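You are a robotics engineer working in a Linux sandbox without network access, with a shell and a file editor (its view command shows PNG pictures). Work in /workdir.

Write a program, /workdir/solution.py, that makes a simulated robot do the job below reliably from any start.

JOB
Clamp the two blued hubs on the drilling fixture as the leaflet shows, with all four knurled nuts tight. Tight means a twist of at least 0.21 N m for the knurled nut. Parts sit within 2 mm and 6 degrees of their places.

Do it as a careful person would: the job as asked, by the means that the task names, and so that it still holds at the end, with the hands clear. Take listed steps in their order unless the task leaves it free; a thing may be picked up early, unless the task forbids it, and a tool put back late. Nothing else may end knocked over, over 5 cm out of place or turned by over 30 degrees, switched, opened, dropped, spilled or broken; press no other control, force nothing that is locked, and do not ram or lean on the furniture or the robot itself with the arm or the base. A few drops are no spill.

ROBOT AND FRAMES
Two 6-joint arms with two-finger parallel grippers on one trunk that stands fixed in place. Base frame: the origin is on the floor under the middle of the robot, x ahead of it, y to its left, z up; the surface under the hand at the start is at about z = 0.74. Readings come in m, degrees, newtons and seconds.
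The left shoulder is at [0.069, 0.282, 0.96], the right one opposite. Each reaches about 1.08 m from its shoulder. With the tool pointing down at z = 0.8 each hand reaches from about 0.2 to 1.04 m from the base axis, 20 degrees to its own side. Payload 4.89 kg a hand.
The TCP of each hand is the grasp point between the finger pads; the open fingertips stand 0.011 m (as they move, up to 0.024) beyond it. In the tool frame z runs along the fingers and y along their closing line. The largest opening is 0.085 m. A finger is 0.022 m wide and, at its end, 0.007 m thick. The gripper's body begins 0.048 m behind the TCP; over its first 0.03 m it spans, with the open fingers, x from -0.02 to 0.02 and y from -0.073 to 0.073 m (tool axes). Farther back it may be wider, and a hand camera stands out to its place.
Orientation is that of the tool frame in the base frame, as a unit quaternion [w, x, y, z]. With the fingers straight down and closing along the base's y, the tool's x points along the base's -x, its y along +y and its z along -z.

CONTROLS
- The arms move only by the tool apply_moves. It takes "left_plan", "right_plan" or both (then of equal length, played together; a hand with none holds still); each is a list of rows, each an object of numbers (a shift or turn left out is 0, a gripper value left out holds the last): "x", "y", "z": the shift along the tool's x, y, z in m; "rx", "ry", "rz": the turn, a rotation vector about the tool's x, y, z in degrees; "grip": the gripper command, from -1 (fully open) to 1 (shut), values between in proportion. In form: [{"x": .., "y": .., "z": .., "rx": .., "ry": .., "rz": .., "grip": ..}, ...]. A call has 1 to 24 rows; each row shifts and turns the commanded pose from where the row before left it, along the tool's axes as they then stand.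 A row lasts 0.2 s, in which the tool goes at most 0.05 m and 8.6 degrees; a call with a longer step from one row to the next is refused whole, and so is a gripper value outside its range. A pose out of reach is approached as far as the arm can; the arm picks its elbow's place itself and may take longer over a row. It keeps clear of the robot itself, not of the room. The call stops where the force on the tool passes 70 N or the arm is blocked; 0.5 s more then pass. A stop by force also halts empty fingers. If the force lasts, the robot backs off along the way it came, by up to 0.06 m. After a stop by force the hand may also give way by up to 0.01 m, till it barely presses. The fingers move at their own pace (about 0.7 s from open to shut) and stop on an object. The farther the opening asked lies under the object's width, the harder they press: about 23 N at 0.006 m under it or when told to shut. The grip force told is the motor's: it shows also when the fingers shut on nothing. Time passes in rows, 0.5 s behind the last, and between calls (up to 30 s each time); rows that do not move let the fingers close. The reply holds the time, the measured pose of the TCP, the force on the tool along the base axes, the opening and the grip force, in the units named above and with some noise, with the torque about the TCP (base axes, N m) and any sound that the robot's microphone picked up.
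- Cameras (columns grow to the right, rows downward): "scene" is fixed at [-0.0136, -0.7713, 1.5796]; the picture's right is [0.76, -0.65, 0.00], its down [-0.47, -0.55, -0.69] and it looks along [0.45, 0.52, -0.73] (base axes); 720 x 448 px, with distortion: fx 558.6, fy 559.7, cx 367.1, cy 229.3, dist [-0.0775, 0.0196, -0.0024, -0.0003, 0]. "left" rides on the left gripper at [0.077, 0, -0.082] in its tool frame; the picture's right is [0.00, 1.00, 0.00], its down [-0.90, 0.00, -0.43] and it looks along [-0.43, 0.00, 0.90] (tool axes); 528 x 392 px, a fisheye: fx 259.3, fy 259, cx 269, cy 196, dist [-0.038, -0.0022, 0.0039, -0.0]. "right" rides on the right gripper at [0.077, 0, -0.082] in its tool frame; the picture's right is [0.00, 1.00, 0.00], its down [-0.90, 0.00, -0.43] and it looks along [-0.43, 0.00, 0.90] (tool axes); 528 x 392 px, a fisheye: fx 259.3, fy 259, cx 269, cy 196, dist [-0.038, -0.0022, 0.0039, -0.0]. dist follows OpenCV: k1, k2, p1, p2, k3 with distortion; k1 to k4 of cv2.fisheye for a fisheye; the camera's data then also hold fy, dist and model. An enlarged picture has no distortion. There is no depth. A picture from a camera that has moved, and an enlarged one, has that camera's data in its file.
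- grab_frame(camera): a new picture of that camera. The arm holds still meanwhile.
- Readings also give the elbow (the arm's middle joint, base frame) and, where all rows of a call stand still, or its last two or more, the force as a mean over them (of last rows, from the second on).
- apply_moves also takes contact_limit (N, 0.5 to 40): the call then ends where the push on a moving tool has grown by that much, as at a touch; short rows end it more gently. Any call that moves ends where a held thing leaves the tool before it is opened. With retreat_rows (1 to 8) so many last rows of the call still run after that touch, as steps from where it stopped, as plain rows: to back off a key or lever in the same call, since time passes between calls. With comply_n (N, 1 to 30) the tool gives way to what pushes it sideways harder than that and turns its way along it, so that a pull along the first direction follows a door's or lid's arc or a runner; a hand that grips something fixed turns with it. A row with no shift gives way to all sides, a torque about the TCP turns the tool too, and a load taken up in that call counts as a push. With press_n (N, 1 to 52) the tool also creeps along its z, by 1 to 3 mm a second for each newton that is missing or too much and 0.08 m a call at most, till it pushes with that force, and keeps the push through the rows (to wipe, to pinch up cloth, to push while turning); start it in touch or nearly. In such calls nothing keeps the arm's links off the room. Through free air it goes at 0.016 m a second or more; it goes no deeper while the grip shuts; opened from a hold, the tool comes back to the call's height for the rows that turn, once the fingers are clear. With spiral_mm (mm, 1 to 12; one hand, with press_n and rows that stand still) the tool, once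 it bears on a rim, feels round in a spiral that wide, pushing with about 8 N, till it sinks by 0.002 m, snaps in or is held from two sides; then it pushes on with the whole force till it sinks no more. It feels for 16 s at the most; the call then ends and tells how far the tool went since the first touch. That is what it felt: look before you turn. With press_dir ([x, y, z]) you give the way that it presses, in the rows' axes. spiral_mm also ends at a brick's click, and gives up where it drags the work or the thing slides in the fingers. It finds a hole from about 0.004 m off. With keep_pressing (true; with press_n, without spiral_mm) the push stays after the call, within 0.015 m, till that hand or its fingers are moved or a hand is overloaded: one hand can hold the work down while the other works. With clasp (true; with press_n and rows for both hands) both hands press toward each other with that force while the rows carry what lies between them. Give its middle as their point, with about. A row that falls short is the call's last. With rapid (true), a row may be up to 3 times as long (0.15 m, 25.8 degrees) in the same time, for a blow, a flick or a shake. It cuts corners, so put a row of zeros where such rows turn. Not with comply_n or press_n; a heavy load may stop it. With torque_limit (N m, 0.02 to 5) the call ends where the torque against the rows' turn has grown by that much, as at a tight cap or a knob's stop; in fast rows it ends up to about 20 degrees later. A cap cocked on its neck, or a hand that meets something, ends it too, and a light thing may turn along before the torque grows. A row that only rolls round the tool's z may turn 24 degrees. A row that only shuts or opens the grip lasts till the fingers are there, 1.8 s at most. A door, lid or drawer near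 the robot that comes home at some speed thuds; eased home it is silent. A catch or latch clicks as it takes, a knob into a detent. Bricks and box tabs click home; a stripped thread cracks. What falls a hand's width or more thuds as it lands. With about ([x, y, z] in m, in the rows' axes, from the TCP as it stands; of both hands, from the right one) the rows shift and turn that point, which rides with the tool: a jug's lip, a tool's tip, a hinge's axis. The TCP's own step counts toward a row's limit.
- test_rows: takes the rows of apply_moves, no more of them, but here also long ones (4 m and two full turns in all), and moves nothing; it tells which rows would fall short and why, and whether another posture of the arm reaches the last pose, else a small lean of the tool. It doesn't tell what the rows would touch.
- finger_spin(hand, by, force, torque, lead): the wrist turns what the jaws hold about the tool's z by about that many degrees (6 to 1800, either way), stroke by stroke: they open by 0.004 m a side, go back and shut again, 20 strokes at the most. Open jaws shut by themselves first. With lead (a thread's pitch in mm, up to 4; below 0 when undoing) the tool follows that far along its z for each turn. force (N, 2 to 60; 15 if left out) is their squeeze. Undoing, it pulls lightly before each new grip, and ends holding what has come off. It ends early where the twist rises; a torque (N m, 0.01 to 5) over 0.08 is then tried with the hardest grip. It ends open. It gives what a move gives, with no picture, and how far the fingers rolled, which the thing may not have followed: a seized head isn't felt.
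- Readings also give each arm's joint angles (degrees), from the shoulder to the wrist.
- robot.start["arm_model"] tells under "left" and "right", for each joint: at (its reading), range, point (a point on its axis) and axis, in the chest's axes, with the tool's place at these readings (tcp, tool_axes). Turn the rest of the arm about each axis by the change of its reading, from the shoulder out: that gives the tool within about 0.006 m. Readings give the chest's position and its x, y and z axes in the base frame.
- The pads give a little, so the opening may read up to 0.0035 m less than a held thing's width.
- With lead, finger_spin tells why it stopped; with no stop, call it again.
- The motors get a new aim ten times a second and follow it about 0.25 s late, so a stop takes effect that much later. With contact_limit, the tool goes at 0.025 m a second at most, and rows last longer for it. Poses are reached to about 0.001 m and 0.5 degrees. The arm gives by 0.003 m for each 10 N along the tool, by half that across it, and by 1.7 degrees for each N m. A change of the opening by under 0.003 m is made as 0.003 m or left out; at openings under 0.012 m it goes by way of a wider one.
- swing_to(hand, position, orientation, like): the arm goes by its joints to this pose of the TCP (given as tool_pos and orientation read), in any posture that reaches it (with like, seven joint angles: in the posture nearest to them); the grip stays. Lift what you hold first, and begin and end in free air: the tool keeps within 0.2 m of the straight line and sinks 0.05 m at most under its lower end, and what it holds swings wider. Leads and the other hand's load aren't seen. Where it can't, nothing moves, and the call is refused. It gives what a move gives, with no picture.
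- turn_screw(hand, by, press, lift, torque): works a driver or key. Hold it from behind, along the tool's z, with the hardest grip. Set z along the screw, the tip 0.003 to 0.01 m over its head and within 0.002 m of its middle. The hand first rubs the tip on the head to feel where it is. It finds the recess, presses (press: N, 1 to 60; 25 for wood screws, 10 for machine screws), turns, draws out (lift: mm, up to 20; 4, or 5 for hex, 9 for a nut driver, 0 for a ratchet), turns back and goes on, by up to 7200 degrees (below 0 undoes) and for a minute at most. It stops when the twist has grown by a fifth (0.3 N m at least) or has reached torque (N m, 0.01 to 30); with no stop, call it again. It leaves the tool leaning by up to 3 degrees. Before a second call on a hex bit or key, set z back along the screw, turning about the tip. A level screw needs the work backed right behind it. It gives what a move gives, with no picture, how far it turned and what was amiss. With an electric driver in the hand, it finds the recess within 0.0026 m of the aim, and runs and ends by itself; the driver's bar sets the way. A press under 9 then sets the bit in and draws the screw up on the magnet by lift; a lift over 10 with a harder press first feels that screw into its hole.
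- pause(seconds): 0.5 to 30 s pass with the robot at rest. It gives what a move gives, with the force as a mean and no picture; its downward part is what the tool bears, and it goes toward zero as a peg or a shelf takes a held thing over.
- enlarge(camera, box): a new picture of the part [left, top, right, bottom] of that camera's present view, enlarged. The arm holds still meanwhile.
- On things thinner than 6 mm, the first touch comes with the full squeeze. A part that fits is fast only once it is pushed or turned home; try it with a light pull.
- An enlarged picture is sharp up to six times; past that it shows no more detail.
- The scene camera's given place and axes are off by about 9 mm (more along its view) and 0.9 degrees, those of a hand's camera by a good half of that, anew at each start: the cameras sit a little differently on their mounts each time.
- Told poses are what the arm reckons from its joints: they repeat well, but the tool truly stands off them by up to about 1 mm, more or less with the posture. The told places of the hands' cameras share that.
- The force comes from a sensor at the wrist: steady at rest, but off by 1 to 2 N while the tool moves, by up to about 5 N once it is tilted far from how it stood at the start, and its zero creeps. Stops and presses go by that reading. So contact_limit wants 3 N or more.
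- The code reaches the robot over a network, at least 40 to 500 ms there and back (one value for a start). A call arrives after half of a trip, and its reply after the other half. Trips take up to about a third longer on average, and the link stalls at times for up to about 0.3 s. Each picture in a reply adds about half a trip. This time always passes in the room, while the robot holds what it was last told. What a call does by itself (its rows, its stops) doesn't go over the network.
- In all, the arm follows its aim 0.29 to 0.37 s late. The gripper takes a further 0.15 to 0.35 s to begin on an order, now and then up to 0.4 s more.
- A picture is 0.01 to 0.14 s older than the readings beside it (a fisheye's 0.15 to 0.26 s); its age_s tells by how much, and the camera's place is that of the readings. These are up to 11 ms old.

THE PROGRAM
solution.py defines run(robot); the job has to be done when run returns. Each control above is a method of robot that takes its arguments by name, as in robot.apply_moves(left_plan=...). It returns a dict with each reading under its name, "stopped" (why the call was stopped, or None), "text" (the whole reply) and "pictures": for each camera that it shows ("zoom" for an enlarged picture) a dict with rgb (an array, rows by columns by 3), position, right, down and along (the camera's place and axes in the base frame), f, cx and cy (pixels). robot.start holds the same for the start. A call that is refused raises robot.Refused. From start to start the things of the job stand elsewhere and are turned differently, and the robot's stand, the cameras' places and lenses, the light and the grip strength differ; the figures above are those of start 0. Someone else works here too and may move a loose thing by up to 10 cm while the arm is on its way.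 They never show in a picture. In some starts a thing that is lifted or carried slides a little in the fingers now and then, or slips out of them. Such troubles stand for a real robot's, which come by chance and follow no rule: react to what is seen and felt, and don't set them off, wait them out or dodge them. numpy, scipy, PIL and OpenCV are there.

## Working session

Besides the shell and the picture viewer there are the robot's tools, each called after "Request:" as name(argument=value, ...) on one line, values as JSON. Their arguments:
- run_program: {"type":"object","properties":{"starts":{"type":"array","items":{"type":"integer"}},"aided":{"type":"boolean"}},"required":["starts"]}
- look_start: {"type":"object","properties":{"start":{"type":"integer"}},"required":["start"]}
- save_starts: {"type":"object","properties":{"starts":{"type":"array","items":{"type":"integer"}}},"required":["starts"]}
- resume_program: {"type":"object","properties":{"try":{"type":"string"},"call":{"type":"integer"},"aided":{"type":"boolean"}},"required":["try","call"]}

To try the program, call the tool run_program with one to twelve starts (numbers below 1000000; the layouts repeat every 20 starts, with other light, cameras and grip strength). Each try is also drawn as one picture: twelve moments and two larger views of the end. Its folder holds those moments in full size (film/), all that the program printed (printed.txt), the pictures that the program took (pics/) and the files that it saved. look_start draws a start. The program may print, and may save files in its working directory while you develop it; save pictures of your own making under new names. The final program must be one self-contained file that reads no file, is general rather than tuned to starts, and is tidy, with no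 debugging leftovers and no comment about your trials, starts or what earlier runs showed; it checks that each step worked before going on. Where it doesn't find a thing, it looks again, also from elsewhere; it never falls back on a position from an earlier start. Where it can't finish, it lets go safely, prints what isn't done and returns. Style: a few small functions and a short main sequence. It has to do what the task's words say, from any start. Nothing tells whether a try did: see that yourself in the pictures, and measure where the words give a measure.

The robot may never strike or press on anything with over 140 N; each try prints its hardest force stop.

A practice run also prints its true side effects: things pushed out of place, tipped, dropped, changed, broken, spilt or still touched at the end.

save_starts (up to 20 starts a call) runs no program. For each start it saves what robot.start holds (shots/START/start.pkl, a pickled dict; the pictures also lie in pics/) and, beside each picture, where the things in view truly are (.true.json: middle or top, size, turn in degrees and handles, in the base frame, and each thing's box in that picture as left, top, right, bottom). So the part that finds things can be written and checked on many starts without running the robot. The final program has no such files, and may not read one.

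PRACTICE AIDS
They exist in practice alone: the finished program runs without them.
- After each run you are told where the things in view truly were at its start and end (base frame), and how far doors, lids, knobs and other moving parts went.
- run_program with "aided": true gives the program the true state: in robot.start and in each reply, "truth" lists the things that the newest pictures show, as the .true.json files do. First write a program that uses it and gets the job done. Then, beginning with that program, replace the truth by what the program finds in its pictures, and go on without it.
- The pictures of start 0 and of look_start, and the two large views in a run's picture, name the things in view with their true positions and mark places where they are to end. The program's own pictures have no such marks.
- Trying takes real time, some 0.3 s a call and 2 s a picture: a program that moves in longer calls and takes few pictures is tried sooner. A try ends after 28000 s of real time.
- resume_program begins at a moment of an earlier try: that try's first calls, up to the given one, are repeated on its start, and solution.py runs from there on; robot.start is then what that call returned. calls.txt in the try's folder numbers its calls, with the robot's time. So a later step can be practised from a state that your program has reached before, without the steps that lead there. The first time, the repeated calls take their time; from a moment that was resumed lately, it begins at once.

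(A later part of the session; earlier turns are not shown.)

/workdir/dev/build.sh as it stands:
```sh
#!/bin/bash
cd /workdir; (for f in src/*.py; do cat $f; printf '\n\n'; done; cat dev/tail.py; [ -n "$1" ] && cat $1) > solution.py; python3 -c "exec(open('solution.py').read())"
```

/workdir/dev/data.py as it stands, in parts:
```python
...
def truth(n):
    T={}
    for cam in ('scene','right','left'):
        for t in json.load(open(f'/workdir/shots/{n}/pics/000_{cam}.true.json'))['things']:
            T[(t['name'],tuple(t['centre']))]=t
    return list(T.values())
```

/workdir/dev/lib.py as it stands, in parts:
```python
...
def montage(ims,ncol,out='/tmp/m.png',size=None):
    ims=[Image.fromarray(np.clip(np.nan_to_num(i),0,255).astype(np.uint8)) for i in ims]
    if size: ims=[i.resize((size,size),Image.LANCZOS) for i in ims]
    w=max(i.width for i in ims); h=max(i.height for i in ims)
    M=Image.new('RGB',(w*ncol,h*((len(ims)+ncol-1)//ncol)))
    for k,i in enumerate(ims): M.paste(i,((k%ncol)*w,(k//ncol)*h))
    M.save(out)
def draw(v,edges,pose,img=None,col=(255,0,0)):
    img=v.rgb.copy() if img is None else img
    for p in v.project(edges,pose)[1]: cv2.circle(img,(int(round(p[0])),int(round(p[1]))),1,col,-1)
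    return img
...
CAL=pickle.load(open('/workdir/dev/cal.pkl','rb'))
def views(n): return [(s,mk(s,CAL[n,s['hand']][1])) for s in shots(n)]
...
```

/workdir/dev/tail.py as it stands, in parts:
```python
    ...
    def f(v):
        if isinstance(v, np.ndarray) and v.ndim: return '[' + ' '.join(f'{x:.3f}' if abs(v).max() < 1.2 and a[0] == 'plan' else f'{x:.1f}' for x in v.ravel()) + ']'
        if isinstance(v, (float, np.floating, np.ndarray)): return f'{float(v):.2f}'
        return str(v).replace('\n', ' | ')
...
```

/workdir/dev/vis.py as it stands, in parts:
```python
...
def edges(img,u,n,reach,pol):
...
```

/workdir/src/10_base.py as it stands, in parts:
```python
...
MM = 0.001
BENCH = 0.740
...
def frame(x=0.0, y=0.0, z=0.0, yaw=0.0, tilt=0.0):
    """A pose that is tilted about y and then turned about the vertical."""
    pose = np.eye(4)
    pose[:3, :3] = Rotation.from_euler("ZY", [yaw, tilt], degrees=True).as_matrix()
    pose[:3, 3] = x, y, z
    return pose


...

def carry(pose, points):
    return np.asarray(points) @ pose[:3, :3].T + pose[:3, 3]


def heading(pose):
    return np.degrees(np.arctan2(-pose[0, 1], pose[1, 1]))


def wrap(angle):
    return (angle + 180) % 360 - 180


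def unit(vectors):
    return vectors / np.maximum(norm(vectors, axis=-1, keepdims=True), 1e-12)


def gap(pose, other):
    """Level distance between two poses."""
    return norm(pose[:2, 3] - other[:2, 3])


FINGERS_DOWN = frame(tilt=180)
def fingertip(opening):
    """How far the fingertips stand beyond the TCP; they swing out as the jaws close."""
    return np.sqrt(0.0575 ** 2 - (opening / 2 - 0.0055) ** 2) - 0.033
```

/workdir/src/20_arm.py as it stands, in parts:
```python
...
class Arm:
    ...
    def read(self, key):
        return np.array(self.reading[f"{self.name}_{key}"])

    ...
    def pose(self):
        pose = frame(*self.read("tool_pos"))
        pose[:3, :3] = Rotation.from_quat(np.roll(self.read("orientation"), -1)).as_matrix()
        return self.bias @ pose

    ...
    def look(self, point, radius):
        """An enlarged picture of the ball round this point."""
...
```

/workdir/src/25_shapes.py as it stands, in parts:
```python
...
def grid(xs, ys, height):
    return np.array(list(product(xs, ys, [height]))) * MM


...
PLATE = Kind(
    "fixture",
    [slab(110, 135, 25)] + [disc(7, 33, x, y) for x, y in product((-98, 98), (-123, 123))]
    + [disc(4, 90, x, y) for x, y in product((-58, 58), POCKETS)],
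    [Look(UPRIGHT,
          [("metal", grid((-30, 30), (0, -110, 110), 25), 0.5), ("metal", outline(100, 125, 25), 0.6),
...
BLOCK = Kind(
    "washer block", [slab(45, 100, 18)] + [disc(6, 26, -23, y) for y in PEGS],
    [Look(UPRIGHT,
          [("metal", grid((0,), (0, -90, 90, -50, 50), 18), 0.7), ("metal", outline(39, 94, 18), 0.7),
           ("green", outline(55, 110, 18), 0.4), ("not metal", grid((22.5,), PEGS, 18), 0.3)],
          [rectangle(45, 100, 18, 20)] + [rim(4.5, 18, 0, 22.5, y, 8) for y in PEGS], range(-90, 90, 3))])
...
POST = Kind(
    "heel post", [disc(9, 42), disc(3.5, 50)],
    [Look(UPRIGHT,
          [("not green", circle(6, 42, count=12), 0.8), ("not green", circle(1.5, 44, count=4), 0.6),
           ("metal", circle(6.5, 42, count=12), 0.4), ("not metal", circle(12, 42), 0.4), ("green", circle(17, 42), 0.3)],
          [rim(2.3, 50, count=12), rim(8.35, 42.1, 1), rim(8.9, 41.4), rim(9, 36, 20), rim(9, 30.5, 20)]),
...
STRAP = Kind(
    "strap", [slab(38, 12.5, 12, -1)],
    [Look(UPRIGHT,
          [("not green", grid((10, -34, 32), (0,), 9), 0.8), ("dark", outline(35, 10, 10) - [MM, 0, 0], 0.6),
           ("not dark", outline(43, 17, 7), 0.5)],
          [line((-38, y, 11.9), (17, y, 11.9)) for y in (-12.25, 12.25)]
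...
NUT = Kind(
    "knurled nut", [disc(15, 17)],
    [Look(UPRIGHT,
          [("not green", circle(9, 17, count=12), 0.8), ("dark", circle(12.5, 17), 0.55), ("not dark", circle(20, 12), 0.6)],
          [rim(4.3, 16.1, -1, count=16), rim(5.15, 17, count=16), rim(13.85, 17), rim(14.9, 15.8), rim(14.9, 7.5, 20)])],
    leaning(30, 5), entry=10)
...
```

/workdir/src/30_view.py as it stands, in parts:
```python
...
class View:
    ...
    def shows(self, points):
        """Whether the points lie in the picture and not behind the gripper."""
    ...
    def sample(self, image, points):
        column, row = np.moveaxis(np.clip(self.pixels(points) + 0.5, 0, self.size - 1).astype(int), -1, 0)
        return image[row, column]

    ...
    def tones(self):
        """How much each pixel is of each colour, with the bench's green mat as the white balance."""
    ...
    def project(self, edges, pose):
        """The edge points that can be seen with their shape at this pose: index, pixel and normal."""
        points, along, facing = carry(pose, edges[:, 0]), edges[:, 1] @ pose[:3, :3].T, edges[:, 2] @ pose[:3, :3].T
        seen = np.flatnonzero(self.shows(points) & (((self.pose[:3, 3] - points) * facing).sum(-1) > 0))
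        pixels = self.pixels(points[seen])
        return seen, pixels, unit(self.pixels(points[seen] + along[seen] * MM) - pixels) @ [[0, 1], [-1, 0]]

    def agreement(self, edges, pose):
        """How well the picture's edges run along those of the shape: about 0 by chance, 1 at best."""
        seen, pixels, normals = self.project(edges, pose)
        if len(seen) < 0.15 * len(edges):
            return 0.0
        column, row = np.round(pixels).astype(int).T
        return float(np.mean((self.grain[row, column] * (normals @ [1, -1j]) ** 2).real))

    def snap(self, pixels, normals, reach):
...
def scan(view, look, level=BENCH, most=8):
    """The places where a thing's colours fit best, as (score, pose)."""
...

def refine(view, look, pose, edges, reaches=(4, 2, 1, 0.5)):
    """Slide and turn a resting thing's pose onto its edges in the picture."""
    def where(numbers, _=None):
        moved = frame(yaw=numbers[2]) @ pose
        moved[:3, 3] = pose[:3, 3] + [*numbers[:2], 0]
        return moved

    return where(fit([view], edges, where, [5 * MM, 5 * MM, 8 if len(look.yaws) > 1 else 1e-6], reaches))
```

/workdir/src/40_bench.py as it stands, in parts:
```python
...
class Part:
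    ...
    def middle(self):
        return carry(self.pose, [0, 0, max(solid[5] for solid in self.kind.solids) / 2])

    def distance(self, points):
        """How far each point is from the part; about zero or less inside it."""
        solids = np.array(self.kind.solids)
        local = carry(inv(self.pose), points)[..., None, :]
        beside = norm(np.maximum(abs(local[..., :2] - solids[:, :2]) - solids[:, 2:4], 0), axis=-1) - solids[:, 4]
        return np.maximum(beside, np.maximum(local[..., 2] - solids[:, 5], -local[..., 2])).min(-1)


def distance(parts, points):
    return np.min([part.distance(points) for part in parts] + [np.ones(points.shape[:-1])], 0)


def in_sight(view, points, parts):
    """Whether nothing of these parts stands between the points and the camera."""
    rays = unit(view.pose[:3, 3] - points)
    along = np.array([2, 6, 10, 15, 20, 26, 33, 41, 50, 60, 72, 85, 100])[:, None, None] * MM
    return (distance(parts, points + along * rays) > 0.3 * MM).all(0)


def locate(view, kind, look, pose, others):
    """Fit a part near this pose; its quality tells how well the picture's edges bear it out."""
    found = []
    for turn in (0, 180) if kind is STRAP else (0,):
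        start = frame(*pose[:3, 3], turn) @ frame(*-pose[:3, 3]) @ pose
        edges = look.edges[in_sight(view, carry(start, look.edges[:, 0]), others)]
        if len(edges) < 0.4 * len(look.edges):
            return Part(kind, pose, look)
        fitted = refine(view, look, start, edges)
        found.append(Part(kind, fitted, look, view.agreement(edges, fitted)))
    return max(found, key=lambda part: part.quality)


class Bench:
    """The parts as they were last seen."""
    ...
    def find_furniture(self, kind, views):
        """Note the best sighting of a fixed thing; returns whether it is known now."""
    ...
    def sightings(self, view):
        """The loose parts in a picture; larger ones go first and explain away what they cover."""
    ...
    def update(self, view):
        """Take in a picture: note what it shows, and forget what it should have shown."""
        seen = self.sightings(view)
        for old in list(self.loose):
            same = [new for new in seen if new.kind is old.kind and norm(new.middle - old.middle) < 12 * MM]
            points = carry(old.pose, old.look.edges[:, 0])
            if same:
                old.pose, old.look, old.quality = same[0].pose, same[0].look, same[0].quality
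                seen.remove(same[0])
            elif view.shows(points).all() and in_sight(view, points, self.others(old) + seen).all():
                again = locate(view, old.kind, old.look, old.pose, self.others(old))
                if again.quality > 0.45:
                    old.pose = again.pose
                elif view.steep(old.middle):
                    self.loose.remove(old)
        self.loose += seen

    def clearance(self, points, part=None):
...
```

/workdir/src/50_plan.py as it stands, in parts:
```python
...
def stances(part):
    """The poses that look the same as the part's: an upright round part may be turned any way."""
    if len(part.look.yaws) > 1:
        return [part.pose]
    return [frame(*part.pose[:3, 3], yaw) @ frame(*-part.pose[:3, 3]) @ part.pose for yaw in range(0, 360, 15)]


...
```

```bash
cd /workdir; cat src/60_job.py; cat /tmp/g.py; cat /tmp/h.py; cat /tmp/j.py
```

```text
# ---------------------------------------------------------------- the job

class Job:
    def __init__(self, robot):
        self.robot = robot
        self.arms = [Arm(robot, "right"), Arm(robot, "left")]
        self.bench = Bench()

    @property
    def plate(self):
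        return self.bench.furniture[PLATE].pose

    def use(self, arm):
        for other in self.arms:
            if other is not arm:
                other.park()
        return arm

    def view_from(self, arm, spot, height, yaw, lean, target, radius):
        self.use(arm).travel(arm.overhead(spot, height, yaw, lean))
        return arm.look(target, radius)

    # ------------------------------------------------------------ getting to know the bench

    def find_plate(self, arm):
        for x, y in ((0.52, -0.05), (0.7, -0.05), (0.55, -0.3), (0.55, 0.2), (0.4, 0)):
            view = self.view_from(arm, (x, y), 0.48, 0, 10, [x + 0.08, y, BENCH], 0.4)
            for score, pose in scan(view, PLATE.looks[0], most=1):
                if score > 0.4:
                    self.bench.furniture[PLATE] = Part(PLATE, pose)
                    return
        raise Trouble("the fixture was not found")

    def calibrate(self, arm):
        """Find the hand camera's true mounting from views of the plate; returns the plate's pose."""
        look = PLATE.looks[0]

        def views_of(point, height, back, radius, yaws):
            ahead = np.degrees(np.arctan2(*(point - arm.base)[1::-1]))
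            return [self.view_from(arm, point - back * frame(yaw=ahead + yaw)[:3, 0], height, ahead + yaw, 0, point, radius)
                    for yaw in yaws]

        def fit_to(views, start, reaches):
            def plate(numbers):
                return start @ frame(*numbers[:2], yaw=numbers[2])

            numbers = fit(views, look.edges, lambda n, view: view.pose @ inv(view.pose @ nudge(n[3:])) @ plate(n),
                          [0.02, 0.02, 5, 0.01, 0.01, 0.01, 0.02, 0.02, 0.02], reaches)
            arm.mount = arm.mount @ nudge(numbers[3:])
            for view in views:
                view.pose = view.told @ arm.mount
            return plate(numbers)

        far = views_of(carry(self.plate, [0, 0, 25 * MM]), 0.32, 0.05, 0.19, (-100, 0, 100))
        rough = [pose[:3, 3] for view in far for _, pose in scan(view, look, most=1) if gap(pose, self.plate) < 0.06]
        plate = fit_to(far, frame(*np.mean(rough or [self.plate[:3, 3]], 0), heading(self.plate)), (40, 30, 15, 8, 4, 2))
        near = views_of(carry(plate, [0, 65 * MM * arm.side, 25 * MM]), 0.21, 0.077, 0.09, (120, 0, -120))
        plate = fit_to(far + near, plate, (4, 2, 1, 0.5))
        log("calibrated", plate[:2, 3] / MM, arm.mount[:3, 3] / MM, np.array([100 * view.agreement(look.edges, plate) for view in far + near]))
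        if min(view.agreement(look.edges, plate) for view in far + near) < 0.45:
            raise Trouble(f"the {arm.name} camera could not be calibrated")
        return plate

    def find_leaflet(self, arm):
        for offset in ((0.05, 0, 0), (0.12, -0.12, 0), (0.12, 0.12, 0)):
            spot = carry(self.plate, offset)
            if self.bench.find_furniture(LEAFLET, [self.view_from(arm, spot, 0.48, 0, 25, spot + (0.2, 0, 0), 0.36)]):
                for each in self.arms:
                    each.fence = self.bench.furniture[LEAFLET].pose
                return
        log("no leaflet")

    def survey(self, arm, offsets, height=0.38):
        """Look down on these places, given from the plate's middle and for the arm's side."""
        spots = [carry(self.plate, [x, y * arm.side, 0]) for x, y in offsets]
        views = [self.view_from(arm, spot - (0.02, 0, 0), height, 0, 8, spot, 0.55 * height) for spot in spots]
        self.bench.overviews += views
        self.bench.find_furniture(BLOCK, views)
        for view in views:
            self.bench.update(view)

    def explore(self):
        first, second = self.arms
        offsets = ((-0.1, 0.18), (-0.1, 0.45), (0.16, 0.45), (0.16, 0.2))
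        self.find_plate(first)
        self.find_leaflet(first)
        self.bench.furniture[PLATE].pose = self.calibrate(first)
        self.survey(first, offsets)
        second.bias = self.plate @ inv(self.calibrate(second))
        second.aim = second.pose
        self.survey(second, offsets)
        block = self.bench.furniture[BLOCK].pose
        self.bench.loose += [Part(WASHER, block @ frame(-23 * MM, y * MM, 26 * MM)) for y in PEGS]
        log("explored", *[sum(part.kind is kind for part in self.bench.loose) for kind in LOOSE])

    def look_around(self, point):
        arm = min(self.arms, key=lambda arm: abs(point[1] - arm.base[1]) - 0.2 * (arm.aim[2, 3] < BENCH + 0.33))
        self.use(arm).set_opening(0.085)
        self.bench.update(self.view_from(arm, point - (0.02, 0, 0), 0.38, 0, 8, point, 0.19))

    def search(self, kind):
        """Go over the whole bench, more closely than at first, until a part of this kind turns up."""
        for arm in self.arms:
            self.use(arm).set_opening(0.085)
            for offset in product((-0.16, 0.02, 0.2), (0.06, 0.28, 0.5)):
                self.survey(arm, [offset], 0.38)
                if self.bench.at_hand(kind):
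                    return
        raise Trouble(f"no {kind.name} was found")

    # ------------------------------------------------------------ moving one part

    def approach(self, plan):
        """Go down over the part in two steps, checking each time that it still lies there."""
        arm, part, grip = self.use(plan.arm), plan.part, plan.grip
        planned, top = part.pose, max(carry(part.pose, part.look.edges[:, 0])[:, 2])
        tip = carry(plan.start @ grip.tool, [0, 0, fingertip(grip.width)])[2]
        for height in (max(BENCH + 0.105, top + 0.03), top + 0.012):
            hover = raised(plan.start @ grip.tool, height - tip)
            if height > top + 0.02:
                arm.travel(hover)
                arm.set_opening(grip.width + PLAY)
                self.bench.update(arm.look(part.middle, 0.1))
            else:
                arm.move(hover, 0.02)
                seen = locate(arm.look(part.middle, 0.05), part.kind, part.look, part.pose, self.bench.others(part))
                log("look", (seen.pose - planned)[:2, 3] / MM, (seen.pose - part.pose)[:2, 3] / MM, wrap(heading(seen.pose) - heading(part.pose)), seen.quality)
                if seen.quality < 0.42 or gap(seen.pose, part.pose) > 3 * MM:
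                    raise Trouble(f"the {part.kind.name} is not where it was")
                part.pose = seen.pose
            if part not in self.bench.loose or gap(part.pose, planned) > 6 * MM:
                raise Trouble(f"the {part.kind.name} has moved")
            plan.start, planned = part.pose @ inv(planned) @ plan.start, part.pose
            if crowding(self.bench, part, grip, raised(plan.start @ grip.tool, 0.3 * MM)) == np.inf:
                raise Trouble(f"there is no room round the {part.kind.name}")

    def take(self, plan):
        """Close the jaws on the part; returns its pose in the tool frame."""
        arm, grip = plan.arm, plan.grip
        stopped = arm.move(plan.start @ grip.tool, 0.005, contact_limit=8)
        if stopped and arm.pose[2, 3] > (plan.start @ grip.tool)[2, 3] + 2.5 * MM:
            raise Trouble(f"the fingers met something at the {plan.part.kind.name}")
        arm.set_opening(grip.width - 9 * MM)
        log("take", stopped, (inv(plan.start @ grip.tool) @ arm.pose)[:3, 3] / MM, arm.opening / MM, arm.read("force"))
        self.check_grip(plan)
        self.bench.loose.remove(plan.part)
        held = inv(arm.pose) @ plan.start
        held[1, 3] = 0
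        return held

    def check_grip(self, plan):
        if not -4.5 * MM < plan.arm.opening - plan.grip.width < 3 * MM:
            raise Trouble(f"the {plan.part.kind.name} is not in the fingers")

    def inspect(self, plan, held):
        """Measure where the part sits in the fingers now."""
        arm, edges = plan.arm, plan.part.kind.looks[0].edges
        self.check_grip(plan)
        pivot = frame(*carry(held, edges[:, 0].mean(0)))
        view = arm.look(carry(arm.pose, pivot[:3, 3]), 0.03 + plan.part.kind.solids[0][2:5].max() / 2)
        view.note = held

        def shifted(n):
            return pivot @ frame(n[0], n[1], n[2], n[4], n[3]) @ inv(pivot) @ held

        def attempt(slack, reaches):
            n = fit([view], edges, lambda n, _: arm.pose @ shifted(n), slack, reaches)
            log("  fit", n / [MM, MM, MM, 1, 1], view.agreement(edges, arm.pose @ shifted(n)))
            return view.agreement(edges, arm.pose @ shifted(n)), shifted(n)

        twist = 1 if plan.part.kind is STRAP else 1e-6
        quality, pose = attempt([2 * MM, MM, 1e-7, 1e-6, twist], (2, 1, 0.5, 0.3))
        for reaches in ((2, 1, 0.5, 0.3), (8, 5, 3, 2, 1, 0.5, 0.3)):
            other = attempt([3 * MM, MM, 3 * MM, 5, twist], reaches)
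            if other[0] > quality + 0.1:
                quality, pose = other
        return pose

    def lower(self, plan, held, entry):
        """Feel the part down into its place; returns whether it got there."""
        arm, goal = plan.arm, plan.goal @ inv(held)
        arm.move(raised(goal, entry + 4 * MM), 0.015)
        off = (arm.pose - goal)[:2, 3] / MM
        stopped = arm.move(raised(goal, -3 * MM), 2 * MM, contact_limit=8)
        log("lower", off, bool(stopped), (arm.pose - goal)[:3, 3] / MM, arm.read("force"))
        self.check_grip(plan)
        if entry and (arm.pose - goal)[2, 3] > 2 * MM:
            arm.follow([arm.aim] * 2, press_n=12, spiral_mm=4, press_dir=[float(c) for c in -arm.aim[2, :3]])
            log("spiral", {k: v for k, v in arm.reading.items() if not k.startswith(("left", "right", "chest", "text"))}, (arm.pose - goal)[:3, 3] / MM)
            self.check_grip(plan)
        return (arm.pose - goal)[2, 3] < 4 * MM or not entry

    def transfer(self, plan, entry):
        arm = plan.arm
        self.approach(plan)
        held = self.take(plan)
        arm.travel(arm.aloft(plan.goal @ inv(held), arm.TRAVEL_HEIGHT)[1])
        for _ in range(3):
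            held = self.inspect(plan, held)
            if self.lower(plan, held, entry):
                break
            arm.rise()
        else:
            raise Trouble(f"the {plan.part.kind.name} would not go into its place")
        arm.set_opening(plan.grip.width + PLAY)
        arm.rise()
        if not self.confirm(arm, plan.place):
            raise Trouble(f"the {plan.part.kind.name} does not sit in its place")

    def confirm(self, arm, place):
        """Whether a look shows the part at this place."""
        view = arm.look(place.middle, 0.055)
        seen = locate(view, place.kind, place.look, place.pose, self.bench.others(place))
        log("confirm", (seen.pose - place.pose)[:2, 3] / MM, seen.quality)
        return seen.quality > 0.4 and gap(seen.pose, place.pose) < 3 * MM

    def recover(self, plan):
        """After a mishap: let go, back off and look where the part has got to."""
        arm = plan.arm
        plan.part.failures += 1
        arm.note(self.robot.pause(seconds=1.5))
        log("  at", arm.pose[:3, 3] / MM, arm.opening / MM, {k: v for k, v in arm.reading.items() if not k.startswith(("left", "right", "chest", "text"))})
        arm.set_opening(plan.grip.width + PLAY)
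        arm.rise()
        self.look_around(np.r_[arm.pose[:2, 3], BENCH])

    # ------------------------------------------------------------ the nuts

    def tighten(self, nut):
        """Run a nut that sits on its stud down by long strokes of the wrist, and pull it tight."""
        grip = NUT.grips[0]
        tool = raised(nut.pose, -THREAD) @ grip.tool
        arm = self.use(min(self.arms, key=lambda arm: arm.posture(tool)[0] - 0.15 * (gap(arm.aim, tool) < 0.05)))
        tool = tool @ frame(yaw=-160 - arm.posture(tool)[1])
        arm.travel(arm.aloft(tool, arm.TRAVEL_HEIGHT)[1])
        arm.set_opening(grip.width + PLAY)
        arm.move(tool, 0.015)
        turned = 0
        while turned < 4000:
            count = 14 if turned < 1600 else 22
            step = 23 if turned < 1600 else 9
            rows = [jaws(grip.width - 9 * MM), {"z": 1.5 * MM}] + [{"rz": step}] * count
            stopped = arm.note(self.robot.apply_moves(**{f"{arm.name}_plan": rows}, torque_limit=0.2))
            log("stroke", turned, stopped, arm.read("joint angles")[6], arm.read("force"), arm.read("moment") * 100, arm.opening / MM)
            if stopped:
                break
            turned += count * step
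            rows = [jaws(grip.width + PLAY)] + [{"rz": -step * count / 14}] * 14
            arm.note(self.robot.apply_moves(**{f"{arm.name}_plan": rows}))
            arm.move(tool)
        reading = self.robot.finger_spin(hand=arm.name, by=200, force=25, torque=TIGHT, lead=1.25)
        arm.note(reading)
        log("spin", {k: v for k, v in arm.reading.items() if not k.startswith(("left", "right", "chest", "text"))})
        arm.rise()
        nut.pose = raised(nut.pose, -THREAD)
        self.confirm(arm, nut)

    # ------------------------------------------------------------ one step of the leaflet

    def install(self, kind, places):
        for _ in range(len(places) + 14):
            if not self.bench.at_hand(kind):
                self.search(kind)
            parts = self.bench.at_hand(kind)
            plan = choose(self.arms, self.bench, parts, places) or choose_detour(self.arms, self.bench, parts, places)
            if not plan:
                raise Trouble(f"there is no way to take a {kind.name}")
            final = plan.place in places
            log("plan", kind.name, plan.arm.name, plan.part.pose[:2, 3], plan.cost, plan.grip.lean, plan.grip.along, plan.goal[:2, 3], final)
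            try:
                self.transfer(plan, kind.entry * MM if final else 0.0)
            except Trouble as trouble:
                log("TROUBLE", trouble)
                self.recover(plan)
                continue
            (self.bench.seated if final else self.bench.loose).append(plan.place)
            if final:
                places.remove(plan.place)
                if kind is NUT:
                    self.tighten(plan.place)
            if not places:
                return
        raise Trouble(f"{len(places)} of the {kind.name}s could not be put in place")

    def places(self, kind, x, height):
        """A step's places on the plate: this far to either side of each pocket, and facing it."""
        return [Part(kind, self.plate @ frame(along * MM, y * MM, height * MM, 180 * (along > 0)))
                for y in POCKETS for along in sorted({-x, x})]


THREAD = 7.3 * MM
TIGHT = 0.33
STEPS = ((RING, 0, 13), (HUB, 0, 19), (POST, 87, 14), (STRAP, 58, 56), (WASHER, 58, 68), (NUT, 58, 80.5))


def run(robot):
    job = Job(robot)
    job.explore()
    for kind, x, height in STEPS:
        job.install(kind, job.places(kind, x, height))
    for arm in job.arms:
        arm.park()
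exec(open('/workdir/dev/lib.py').read())
NAME={'nest ring':'nest ring','blued hub':'hub','heel post':'heel post','strap clamp':'strap','thick washer':'washer'}
for n in map(int,sys.argv[1:]):
    t0=time.time()
    B=Bench(); B.furniture[PLATE]=Part(PLATE,CAL[n,'right'][0])
    V=[v for s,v in views(n) if s['tag']=='survey']; A=[v for s,v in views(n)]
    ok=B.find_furniture(BLOCK,V),B.find_furniture(LEAFLET,A[:1]+V)
    for v in V: B.update(v)
    T=[t for t in truth(n) if 'washer' not in t['name']]
    miss=[(t['name'],t['centre'][:2]) for t in T if not any(p.kind.name==NAME[t['name']] and norm(p.middle[:2]-t['centre'][:2])<.005 for p in B.loose)]
    extra=[(p.kind.name,p.middle[:2].round(3).tolist(),round(p.quality,2)) for p in B.loose if p.kind is not NUT and not any(p.kind.name==NAME[t['name']] and norm(p.middle[:2]-t['centre'][:2])<.005 for t in T)]
    L=B.furniture.get(LEAFLET); K=B.furniture.get(BLOCK)
    print(n,'blk',K and round(K.quality,2),"nuts",sum(p.kind is NUT for p in B.loose),'miss',miss,'extra',extra,round(time.time()-t0),flush=True)
exec(open('/workdir/dev/lib.py').read())
ims=[]
for n in map(int,sys.argv[1:]):
    B=Bench(); B.furniture[PLATE]=Part(PLATE,CAL[n,'right'][0])
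    V=[v for s,v in views(n) if s['tag']=='survey']; A=[v for s,v in views(n)]
    ok=B.find_furniture(BLOCK,V),B.find_furniture(LEAFLET,A[:1]+V)
    for v in V:
        for p in B.sightings(v):
            if p.kind is NUT and p.quality<.75:
                c=v.pixels(p.middle); im=cv2.resize(cv2.getRectSubPix(draw(v,p.look.edges[::3],p.pose),(80,80),tuple(c)),(160,160))
                sc=tone_score(v,[(a,b,0) for a,b,c in p.look.marks],p.pose[None,:3,3],np.eye(4))[1]
                cv2.putText(im,f"{n} {p.quality:.2f} {sc[0]:.2f}",(2,12),0,.45,(255,255,0)); ims.append(im)
montage(ims,11)
exec(open('/workdir/dev/lib.py').read())
NAME={'nest ring':RING,'blued hub':HUB,'heel post':POST,'strap clamp':STRAP}
rng=np.random.default_rng(0)
for CH in (1.2,):
    R={k:[] for k in NAME.values()}
    for n in range(0,20):
        T=truth(n); P=Part(PLATE,CAL[n,'right'][0])
        for s,v in views(n)[1:]:
            bias=CAL[n,s['hand']][0][:2,3]; bias=bias-(np.round((bias+[.005,0])/.05)*.05-[.005,0])
            for t in T:
                K=NAME.get(t['name'])
                if not K or t['tilt']: continue
                p=frame(*(t['centre'][:2]+bias),BENCH,t['yaw']-90 if K is STRAP else 0); L=K.looks[0]
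                if not(v.shows(carry(p,L.edges[:,0])).all() and v.steep(p[:3,3]) and in_sight(v,carry(p,L.edges[:,0]),[P]).all()): continue
                q=locate(v,K,L,p@frame(*rng.normal(0,.001,2),0,rng.normal(0,2)),[P])
                R[K].append((gap(p,q.pose)*1e3,q.quality,abs(wrap(heading(p)-heading(q.pose)))>90,*(inv(p)@q.pose)[:2,3]*1e3,(q.pose[:2,3]-p[:2,3])@(v.pose[:2,3]-p[:2,3])/(v.pose[2,3]-BENCH)*1e3))
    print(CH,*[f"{K.name} {len(r)} err {np.percentile(np.array(r)[:,0],[50,95]).round(2)} q {np.percentile(np.array(r)[:,1],[2,50]).round(2)} flips {int(np.array(r)[:,2].sum())}|" for K,r in R.items()])

for K,r in R.items(): print(K.name,np.median(np.array(r)[:,3:],0),np.std(np.array(r)[:,3:],0))
```

```bash
cd /workdir; dev/build.sh; ls runs shots start0/pics; cat dev/data.py; python3 /tmp/h.py 0 1 2 3 4 5 6 7 8 9 10 11 12 13 14 15 16 17 18 19
```

```text
runs:
002_start0
003_start0
004_start0
005_start0
006_start0
007_start11
007_start12
007_start4
007_start8
008_start0
009_start1
010_start0
010_start8
011_start1
011_start10
011_start11
011_start12
011_start13
011_start2
011_start3
011_start4
011_start5
011_start6
011_start7
011_start9
012_start14
012_start15
012_start16
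012_start17
012_start18
012_start19
013_start0
014_start0
015_start0
016_start0
017_start0

shots:
0
1
10
11
12
13
14
15
16
17
18
19
2
3
4
5
6
7
8
9

start0/pics:
000_left.json
000_left.png
000_right.json
000_right.png
000_scene.json
000_scene.png
import pickle, json, glob, numpy as np
def shots(n):
    f=glob.glob(f'/workdir/runs/01[0-2]_start{n}/shots.pkl')[0]
    return pickle.load(open(f,'rb'))
def truth(n):
    T={}
    for cam in ('scene','right','left'):
        for t in json.load(open(f'/workdir/shots/{n}/pics/000_{cam}.true.json'))['things']:
            T[(t['name'],tuple(t['centre']))]=t
    return list(T.values())
```

View /workdir/start0/pics/000_scene.png

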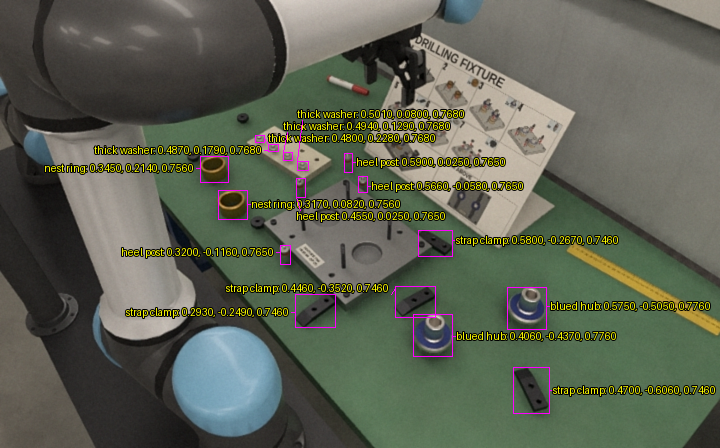

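View /tmp/m.png

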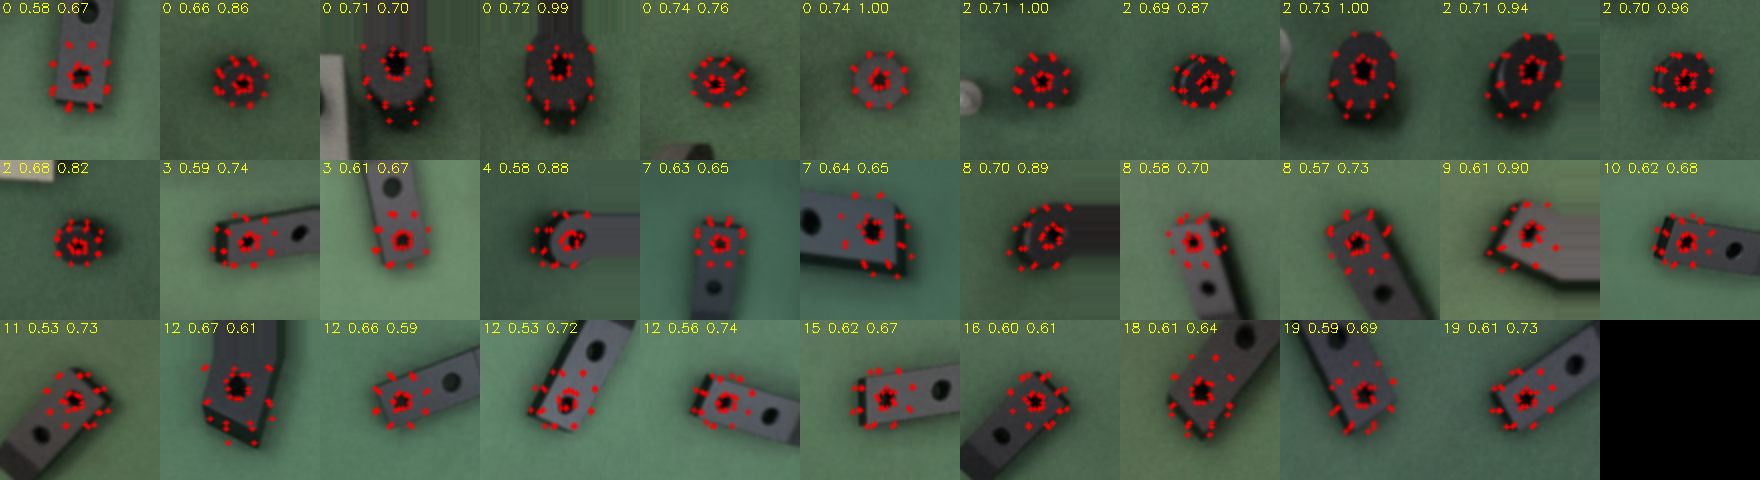

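```bash
cd /workdir; cat > /tmp/k.py <<'E'
exec(open('/workdir/dev/lib.py').read())
for n in map(int,sys.argv[1:]):
    B=Bench(); B.furniture[PLATE]=Part(PLATE,CAL[n,'right'][0])
    V=[v for s,v in views(n) if s['tag']=='survey']
    B.find_furniture(BLOCK,V)
    for i,v in enumerate(V):
        S=scan(v,STRAP.looks[0]); F=B.sightings(v)
        for t in truth(n):
            if 'strap' in t['name']:
                p=frame(*t['centre'][:2],BENCH,t['yaw']-90)
                if v.shows(carry(p,STRAP.looks[0].edges[:,0])).mean()>.9 and not any(f.kind is STRAP and gap(f.pose,p)<.006 for f in F):
                    c=[(round(s,2),round(gap(q,p)*1e3,1),round(wrap(heading(q)-heading(p))),round(locate(v,STRAP,STRAP.looks[0],q,[]).quality,2)) for s,q in S if gap(q,p)<.03]
                    print(n,i,t['centre'][:2],c,len(S),[round(float(np.nanmean(v.sample(v.tones[a],carry(p,b)))),2) for a,b,_ in STRAP.looks[0].marks])
E
python3 /tmp/k.py 0 3 7 8 12 18 19
```

```text
0 1 [0.446, -0.352] [(np.float64(0.99), np.float64(3.4), -179, 0.37)] 8 [1.0, 1.0, 1.0]
3 2 [0.528, -0.474] [(np.float64(0.92), np.float64(4.9), 176, 0.23)] 8 [1.0, 1.0, 1.0]
7 0 [0.451, -0.259] [(np.float64(0.8), np.float64(4.2), -178, 0.45)] 8 [1.0, 0.81, 1.0]
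7 1 [0.356, -0.432] [(np.float64(0.82), np.float64(2.3), 0, 0.4)] 8 [1.0, 0.9, 1.0]
7 2 [0.356, -0.432] [(np.float64(1.0), np.float64(2.6), -180, 0.34)] 8 [1.0, 1.0, 1.0]
7 2 [0.344, -0.288] [(np.float64(1.0), np.float64(2.8), -176, 0.28)] 8 [1.0, 0.98, 1.0]
8 0 [0.924, -0.355] [(np.float64(0.78), np.float64(3.7), -176, 0.48)] 8 [0.83, 0.72, 1.0]
8 0 [0.796, -0.52] [(np.float64(0.91), np.float64(4.7), -177, 0.31)] 8 [1.0, 0.88, 1.0]
8 1 [0.924, -0.355] [(np.float64(0.95), np.float64(3.3), -176, 0.42)] 8 [1.0, 1.0, 1.0]
8 1 [0.796, -0.52] [(np.float64(0.82), np.float64(1.7), -177, 0.4)] 8 [1.0, 0.86, 0.99]
8 3 [0.796, -0.52] [(np.float64(0.81), np.float64(3.8), 177, 0.3)] 8 [1.0, 0.93, 1.0]
12 2 [0.63, -0.34] [(np.float64(0.96), np.float64(4.4), 177, 0.33)] 8 [1.0, 1.0, 1.0]
12 3 [0.454, -0.205] [(np.float64(0.8), np.float64(3.9), 178, 0.42)] 8 [1.0, 0.79, 1.0]
12 3 [0.63, -0.34] [(np.float64(0.69), np.float64(3.5), -177, 0.42)] 8 [1.0, 0.9, 1.0]
12 3 [0.348, -0.209] [(np.float64(0.8), np.float64(3.4), 178, 0.29)] 8 [1.0, 0.96, 1.0]
18 0 [0.288, -0.157] [(np.float64(1.0), np.float64(3.4), -180, 0.25)] 8 [1.0, 0.96, 1.0]
18 2 [0.405, -0.497] [(np.float64(0.97), np.float64(2.6), 180, 0.43)] 8 [1.0, 0.85, 1.0]
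18 2 [0.518, -0.613] [(np.float64(0.97), np.float64(4.2), -177, 0.18)] 8 [1.0, 1.0, 1.0]
19 1 [0.396, -0.179] [(np.float64(1.0), np.float64(2.2), -179, 0.31)] 8 [1.0, 0.99, 1.0]
19 1 [0.486, -0.168] [(np.float64(1.0), np.float64(2.9), -180, 0.32)] 8 [1.0, 0.99, 1.0]
19 2 [0.571, -0.219] [(np.float64(0.98), np.float64(3.9), -179, 0.29)] 8 [1.0, 0.97, 1.0]
19 2 [0.486, -0.168] [(np.float64(0.98), np.float64(4.0), -180, 0.24)] 8 [1.0, 1.0, 1.0]
19 2 [0.49, -0.304] [(np.float64(0.99), np.float64(2.7), -177, 0.28)] 8 [1.0, 1.0, 1.0]
```

```bash
cd /workdir; python3 - <<'E'
import re
def sub(f,a,b,c=1):
    s=open(f).read(); assert a in s,(f,a); open(f,'w').write(s.replace(a,b) if c==0 else s.replace(a,b,c))
sub('src/10_base.py','def carry(','''def spun(pose, angle):
    """The pose, turned about the vertical through its own origin."""
    return frame(*pose[:3, 3], angle) @ frame(*-pose[:3, 3]) @ pose


def carry(''')
sub('src/10_base.py','''FINGERS_DOWN = frame(tilt=180)
def fingertip''','''def fingertip''')
sub('src/10_base.py','''(opening / 2 - 0.0055) ** 2) - 0.033
''','''(opening / 2 - 0.0055) ** 2) - 0.033


FINGERS_DOWN = frame(tilt=180)''')
s=open('src/10_base.py').read().rstrip()+'\n'; open('src/10_base.py','w').write(s)
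sub('src/30_view.py','''    def agreement(self, edges, pose):
        """How well the picture's edges run along those of the shape: about 0 by chance, 1 at best."""
        seen, pixels, normals = self.project(edges, pose)
        if len(seen) < 0.15 * len(edges):
            return 0.0
        column, row = np.round(pixels).astype(int).T
        return float(np.mean((self.grain[row, column] * (normals @ [1, -1j]) ** 2).real))
''','''    def agreement(self, edges, pose, shifts=np.zeros(3)):
        """How well the picture's edges run along those of the shape: about 0 by chance, 1 at best."""
        seen, _, normals = self.project(edges, pose)
        grain = self.sample(self.grain, carry(pose, edges[seen, 0]) + shifts[..., None, :])
        return (grain * (normals @ [1, -1j]) ** 2).real.sum(-1) / max(len(seen), 0.3 * len(edges))
''')
sub('src/30_view.py','''def refine(view, look, pose, edges, reaches=(4, 2, 1, 0.5)):
    """Slide and turn a resting thing's pose onto its edges in the picture."""
    def where(numbers, _=None):
        moved = frame(yaw=numbers[2]) @ pose
        moved[:3, 3] = pose[:3, 3] + [*numbers[:2], 0]
        return moved
''','''def align(view, edges, pose, turns):
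    """Of the poses within a few millimetres and these turns, the one that fits the picture's edges best."""
    shifts = grid(np.linspace(-6, 6, 21), np.linspace(-6, 6, 21), 0)
    ratings = np.array([view.agreement(edges, spun(pose, turn), shifts) for turn in turns])
    turn, shift = np.unravel_index(ratings.argmax(), ratings.shape)
    return frame(*shifts[shift]) @ spun(pose, turns[turn])


def refine(view, look, pose, edges, reaches):
    """Slide and turn a resting thing's pose onto its edges in the picture."""
    def where(numbers, _=None):
        return frame(*numbers[:2]) @ spun(pose, numbers[2])
''')
sub('src/40_bench.py','''    for turn in (0, 180) if kind is STRAP else (0,):
        start = frame(*pose[:3, 3], turn) @ frame(*-pose[:3, 3]) @ pose
        edges = look.edges[in_sight(view, carry(start, look.edges[:, 0]), others)]
        if len(edges) < 0.4 * len(look.edges):
            return Part(kind, pose, look)
        fitted = refine(view, look, start, edges)
''','''    turns = np.arange(-9, 10, 1.5) if len(look.yaws) > 1 else [0]
    for start in (pose, spun(pose, 180)) if kind is STRAP else (pose,):
        edges = look.edges[in_sight(view, carry(start, look.edges[:, 0]), others)]
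        if len(edges) < 0.4 * len(look.edges):
            return Part(kind, pose, look)
        fitted = refine(view, look, align(view, edges, start, turns), edges, (1.2, 0.8, 0.5))
''')
sub('src/50_plan.py','''[frame(*part.pose[:3, 3], yaw) @ frame(*-part.pose[:3, 3]) @ part.pose for yaw in range(0, 360, 15)]''','''[spun(part.pose, yaw) for yaw in range(0, 360, 15)]''')
E
(python3 /tmp/g.py 0 1 2 3 4 5 6 7 8 9 > /tmp/g1.txt & python3 /tmp/g.py 10 11 12 13 14 15 16 17 18 19 > /tmp/g2.txt; wait; cat /tmp/g1.txt /tmp/g2.txt); python3 /tmp/j.py
```

```text
0 blk 0.96 nuts 4 miss [] extra [] 14
1 blk 0.97 nuts 5 miss [] extra [] 14
2 blk 0.95 nuts 4 miss [] extra [] 13
3 blk 0.97 nuts 4 miss [] extra [] 13
4 blk 0.97 nuts 4 miss [('heel post', [0.337, 0.012])] extra [] 12
5 blk 0.97 nuts 5 miss [] extra [] 12
6 blk 0.97 nuts 4 miss [] extra [] 13
7 blk 0.97 nuts 4 miss [] extra [] 14
8 blk 0.96 nuts 3 miss [] extra [] 12
9 blk 0.97 nuts 5 miss [] extra [] 12
10 blk 0.97 nuts 4 miss [] extra [] 14
11 blk 0.96 nuts 5 miss [] extra [] 13
12 blk 0.97 nuts 5 miss [] extra [] 13
13 blk 0.97 nuts 4 miss [] extra [] 13
14 blk 0.96 nuts 4 miss [] extra [] 13
15 blk 0.97 nuts 4 miss [] extra [] 12
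16 blk 0.96 nuts 5 miss [] extra [] 13
17 blk 0.97 nuts 5 miss [] extra [] 14
18 blk 0.97 nuts 5 miss [] extra [] 13
19 blk 0.97 nuts 4 miss [] extra [] 13
1.2 nest ring 127 err [0.54 1.1 ] q [0.93 0.98] flips 0| hub 121 err [0.5  1.36] q [0.85 0.93] flips 0| heel post 318 err [0.54 1.42] q [0.66 0.82] flips 0| strap 270 err [1.71 2.55] q [0.72 0.83] flips 0|
nest ring [-0.045 -0.134 -0.001] [0.478 0.479 0.224]
hub [-0.018 -0.035 -0.018] [0.457 0.512 0.223]
heel post [ 0.041 -0.06  -0.009] [0.538 0.527 0.334]
strap [ 1.634 -0.03  -0.057] [0.605 0.527 0.533]
```

```bash
cd /workdir; cat > /tmp/h.py <<'E'
exec(open('/workdir/dev/lib.py').read())
ims=[]
for n in map(int,sys.argv[1:]):
    B=Bench(); B.furniture[PLATE]=Part(PLATE,CAL[n,'right'][0])
    V=[v for s,v in views(n) if s['tag']=='survey']; A=[v for s,v in views(n)]
    ok=B.find_furniture(BLOCK,V)
    for v in V: B.update(v)
    row=[]
    for p in B.loose:
        if p.kind is NUT:
            v=max(V,key=lambda v:v.shows(p.middle[None])[0]*unit(v.pose[:3,3]-p.middle)[2])
            c=v.pixels(p.middle); im=cv2.resize(cv2.getRectSubPix(draw(v,p.look.edges[::5],p.pose),(80,80),tuple(c)),(130,130))
            cv2.putText(im,f"{n} {p.quality:.2f}",(2,12),0,.45,(255,255,0)); cv2.putText(im,f"{p.pose[0,3]:.2f} {p.pose[1,3]:.2f}",(2,126),0,.45,(255,255,0)); row.append(im)
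    ims+=row+[np.zeros((130,130,3))]*(5-len(row))
montage(ims,10)
E
python3 /tmp/h.py 1 5 8 9 11 12 16 17 18
```

```text
(no output)
```

View /tmp/m.png

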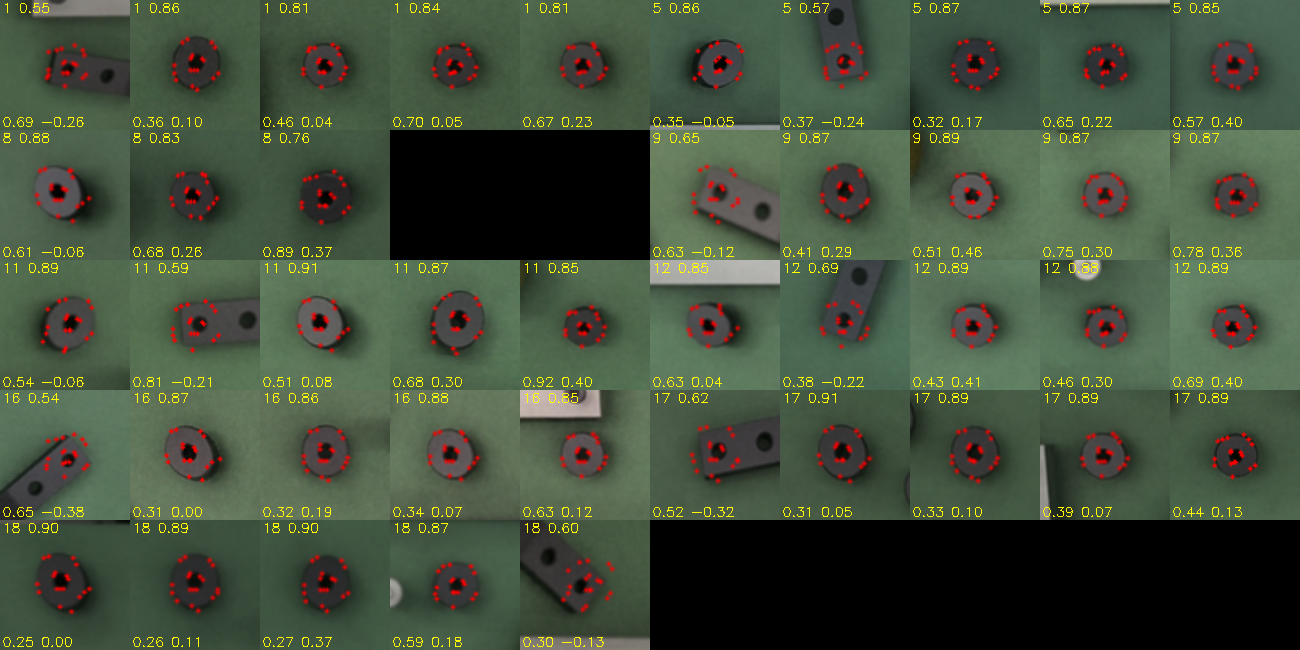

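```bash
cd /workdir; cat > /tmp/sub.py <<'E'
def sub(f,a,b,c=1):
    f='/workdir/src/'+f if '/' not in f else f
    s=open(f).read(); assert a in s,(f,a); open(f,'w').write(s.replace(a,b) if c==0 else s.replace(a,b,c))
E
python3 - <<'E'
exec(open('/tmp/sub.py').read())
sub('40_bench.py','''        self.loose += seen
''','''        for new in seen:
            rivals = [old for old in self.loose if min(old.distance(new.middle), new.distance(old.middle)) < 3 * MM]
            if all(new.quality > min(old.quality, 0.72) for old in rivals):
                self.loose = [old for old in self.loose if old not in rivals] + [new]
''')
E
cat > /tmp/k.py <<'E'
exec(open('/workdir/dev/lib.py').read())
n=4; ims=[]
t=[t for t in truth(n) if t['tilt']][0]; print(t)
L=POST.looks[1]
for s,v in views(n):
    c=np.array(t['centre'])
    if v.shows(c[None])[0]:
        best=max((locate(v,POST,L,frame(*c[:2],BENCH,y)@L.rest@frame(z=-.025),[]) for y in range(-30,31,15)),key=lambda p:p.quality)
        p=best.pose
        print(s['tag'],round(best.quality,2),heading(p).round(),[round(float(np.nanmean(v.sample(v.tones[a],carry(p,b)))),2) for a,b,_ in L.marks],[(round(s,2),round(gap(q,p)*1e3)) for s,q in scan(v,L)])
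        px=tuple(v.pixels(c)); r=int(v.focal*.08/norm(v.pose[:3,3]-c))
        ims+=[cv2.resize(cv2.getRectSubPix(i,(r,r),px),(240,240)) for i in (v.rgb,draw(v,L.edges[::2],p))]
montage(ims,6)
E
python3 /tmp/k.py
```

```text
{'name': 'heel post', 'centre': [0.337, 0.012, 0.749], 'size': [0.018, 0.018, 0.05], 'yaw': -77.0, 'tilt': 90, 'foot_top_z': [0.736, 0.761], 'box': [68, 29, 91, 59]}
first 0.24 -25.0 [0.0, 0.61, 0.67, 0.63] [(np.float64(0.95), 41)]
plate 0.19 20.0 [0.0, 1.0, 0.74, 1.0] [(np.float64(1.0), 53)]
plate 0.34 23.0 [0.0, 1.0, 0.67, 0.89] [(np.float64(1.0), 43), (np.float64(0.83), 450), (np.float64(0.64), 137)]
plate 0.15 -18.0 [0.0, 0.5, 0.67, 0.7] [(np.float64(0.83), 39)]
plate 0.13 -3.0 [0.0, 1.0, 0.7, 0.82] [(np.float64(0.67), 49)]
plate 0.18 32.0 [0.0, 0.27, 0.67, 0.77] [(np.float64(0.77), 45)]
plate 0.18 -31.0 [0.0, 1.0, 0.5, 0.7] [(np.float64(0.96), 42)]
plate 0.16 38.0 [0.0, 0.61, 0.67, 0.82] [(np.float64(0.88), 44)]
survey 0.17 40.0 [0.0, 0.5, 0.67, 0.7] [(np.float64(1.0), 43)]
```

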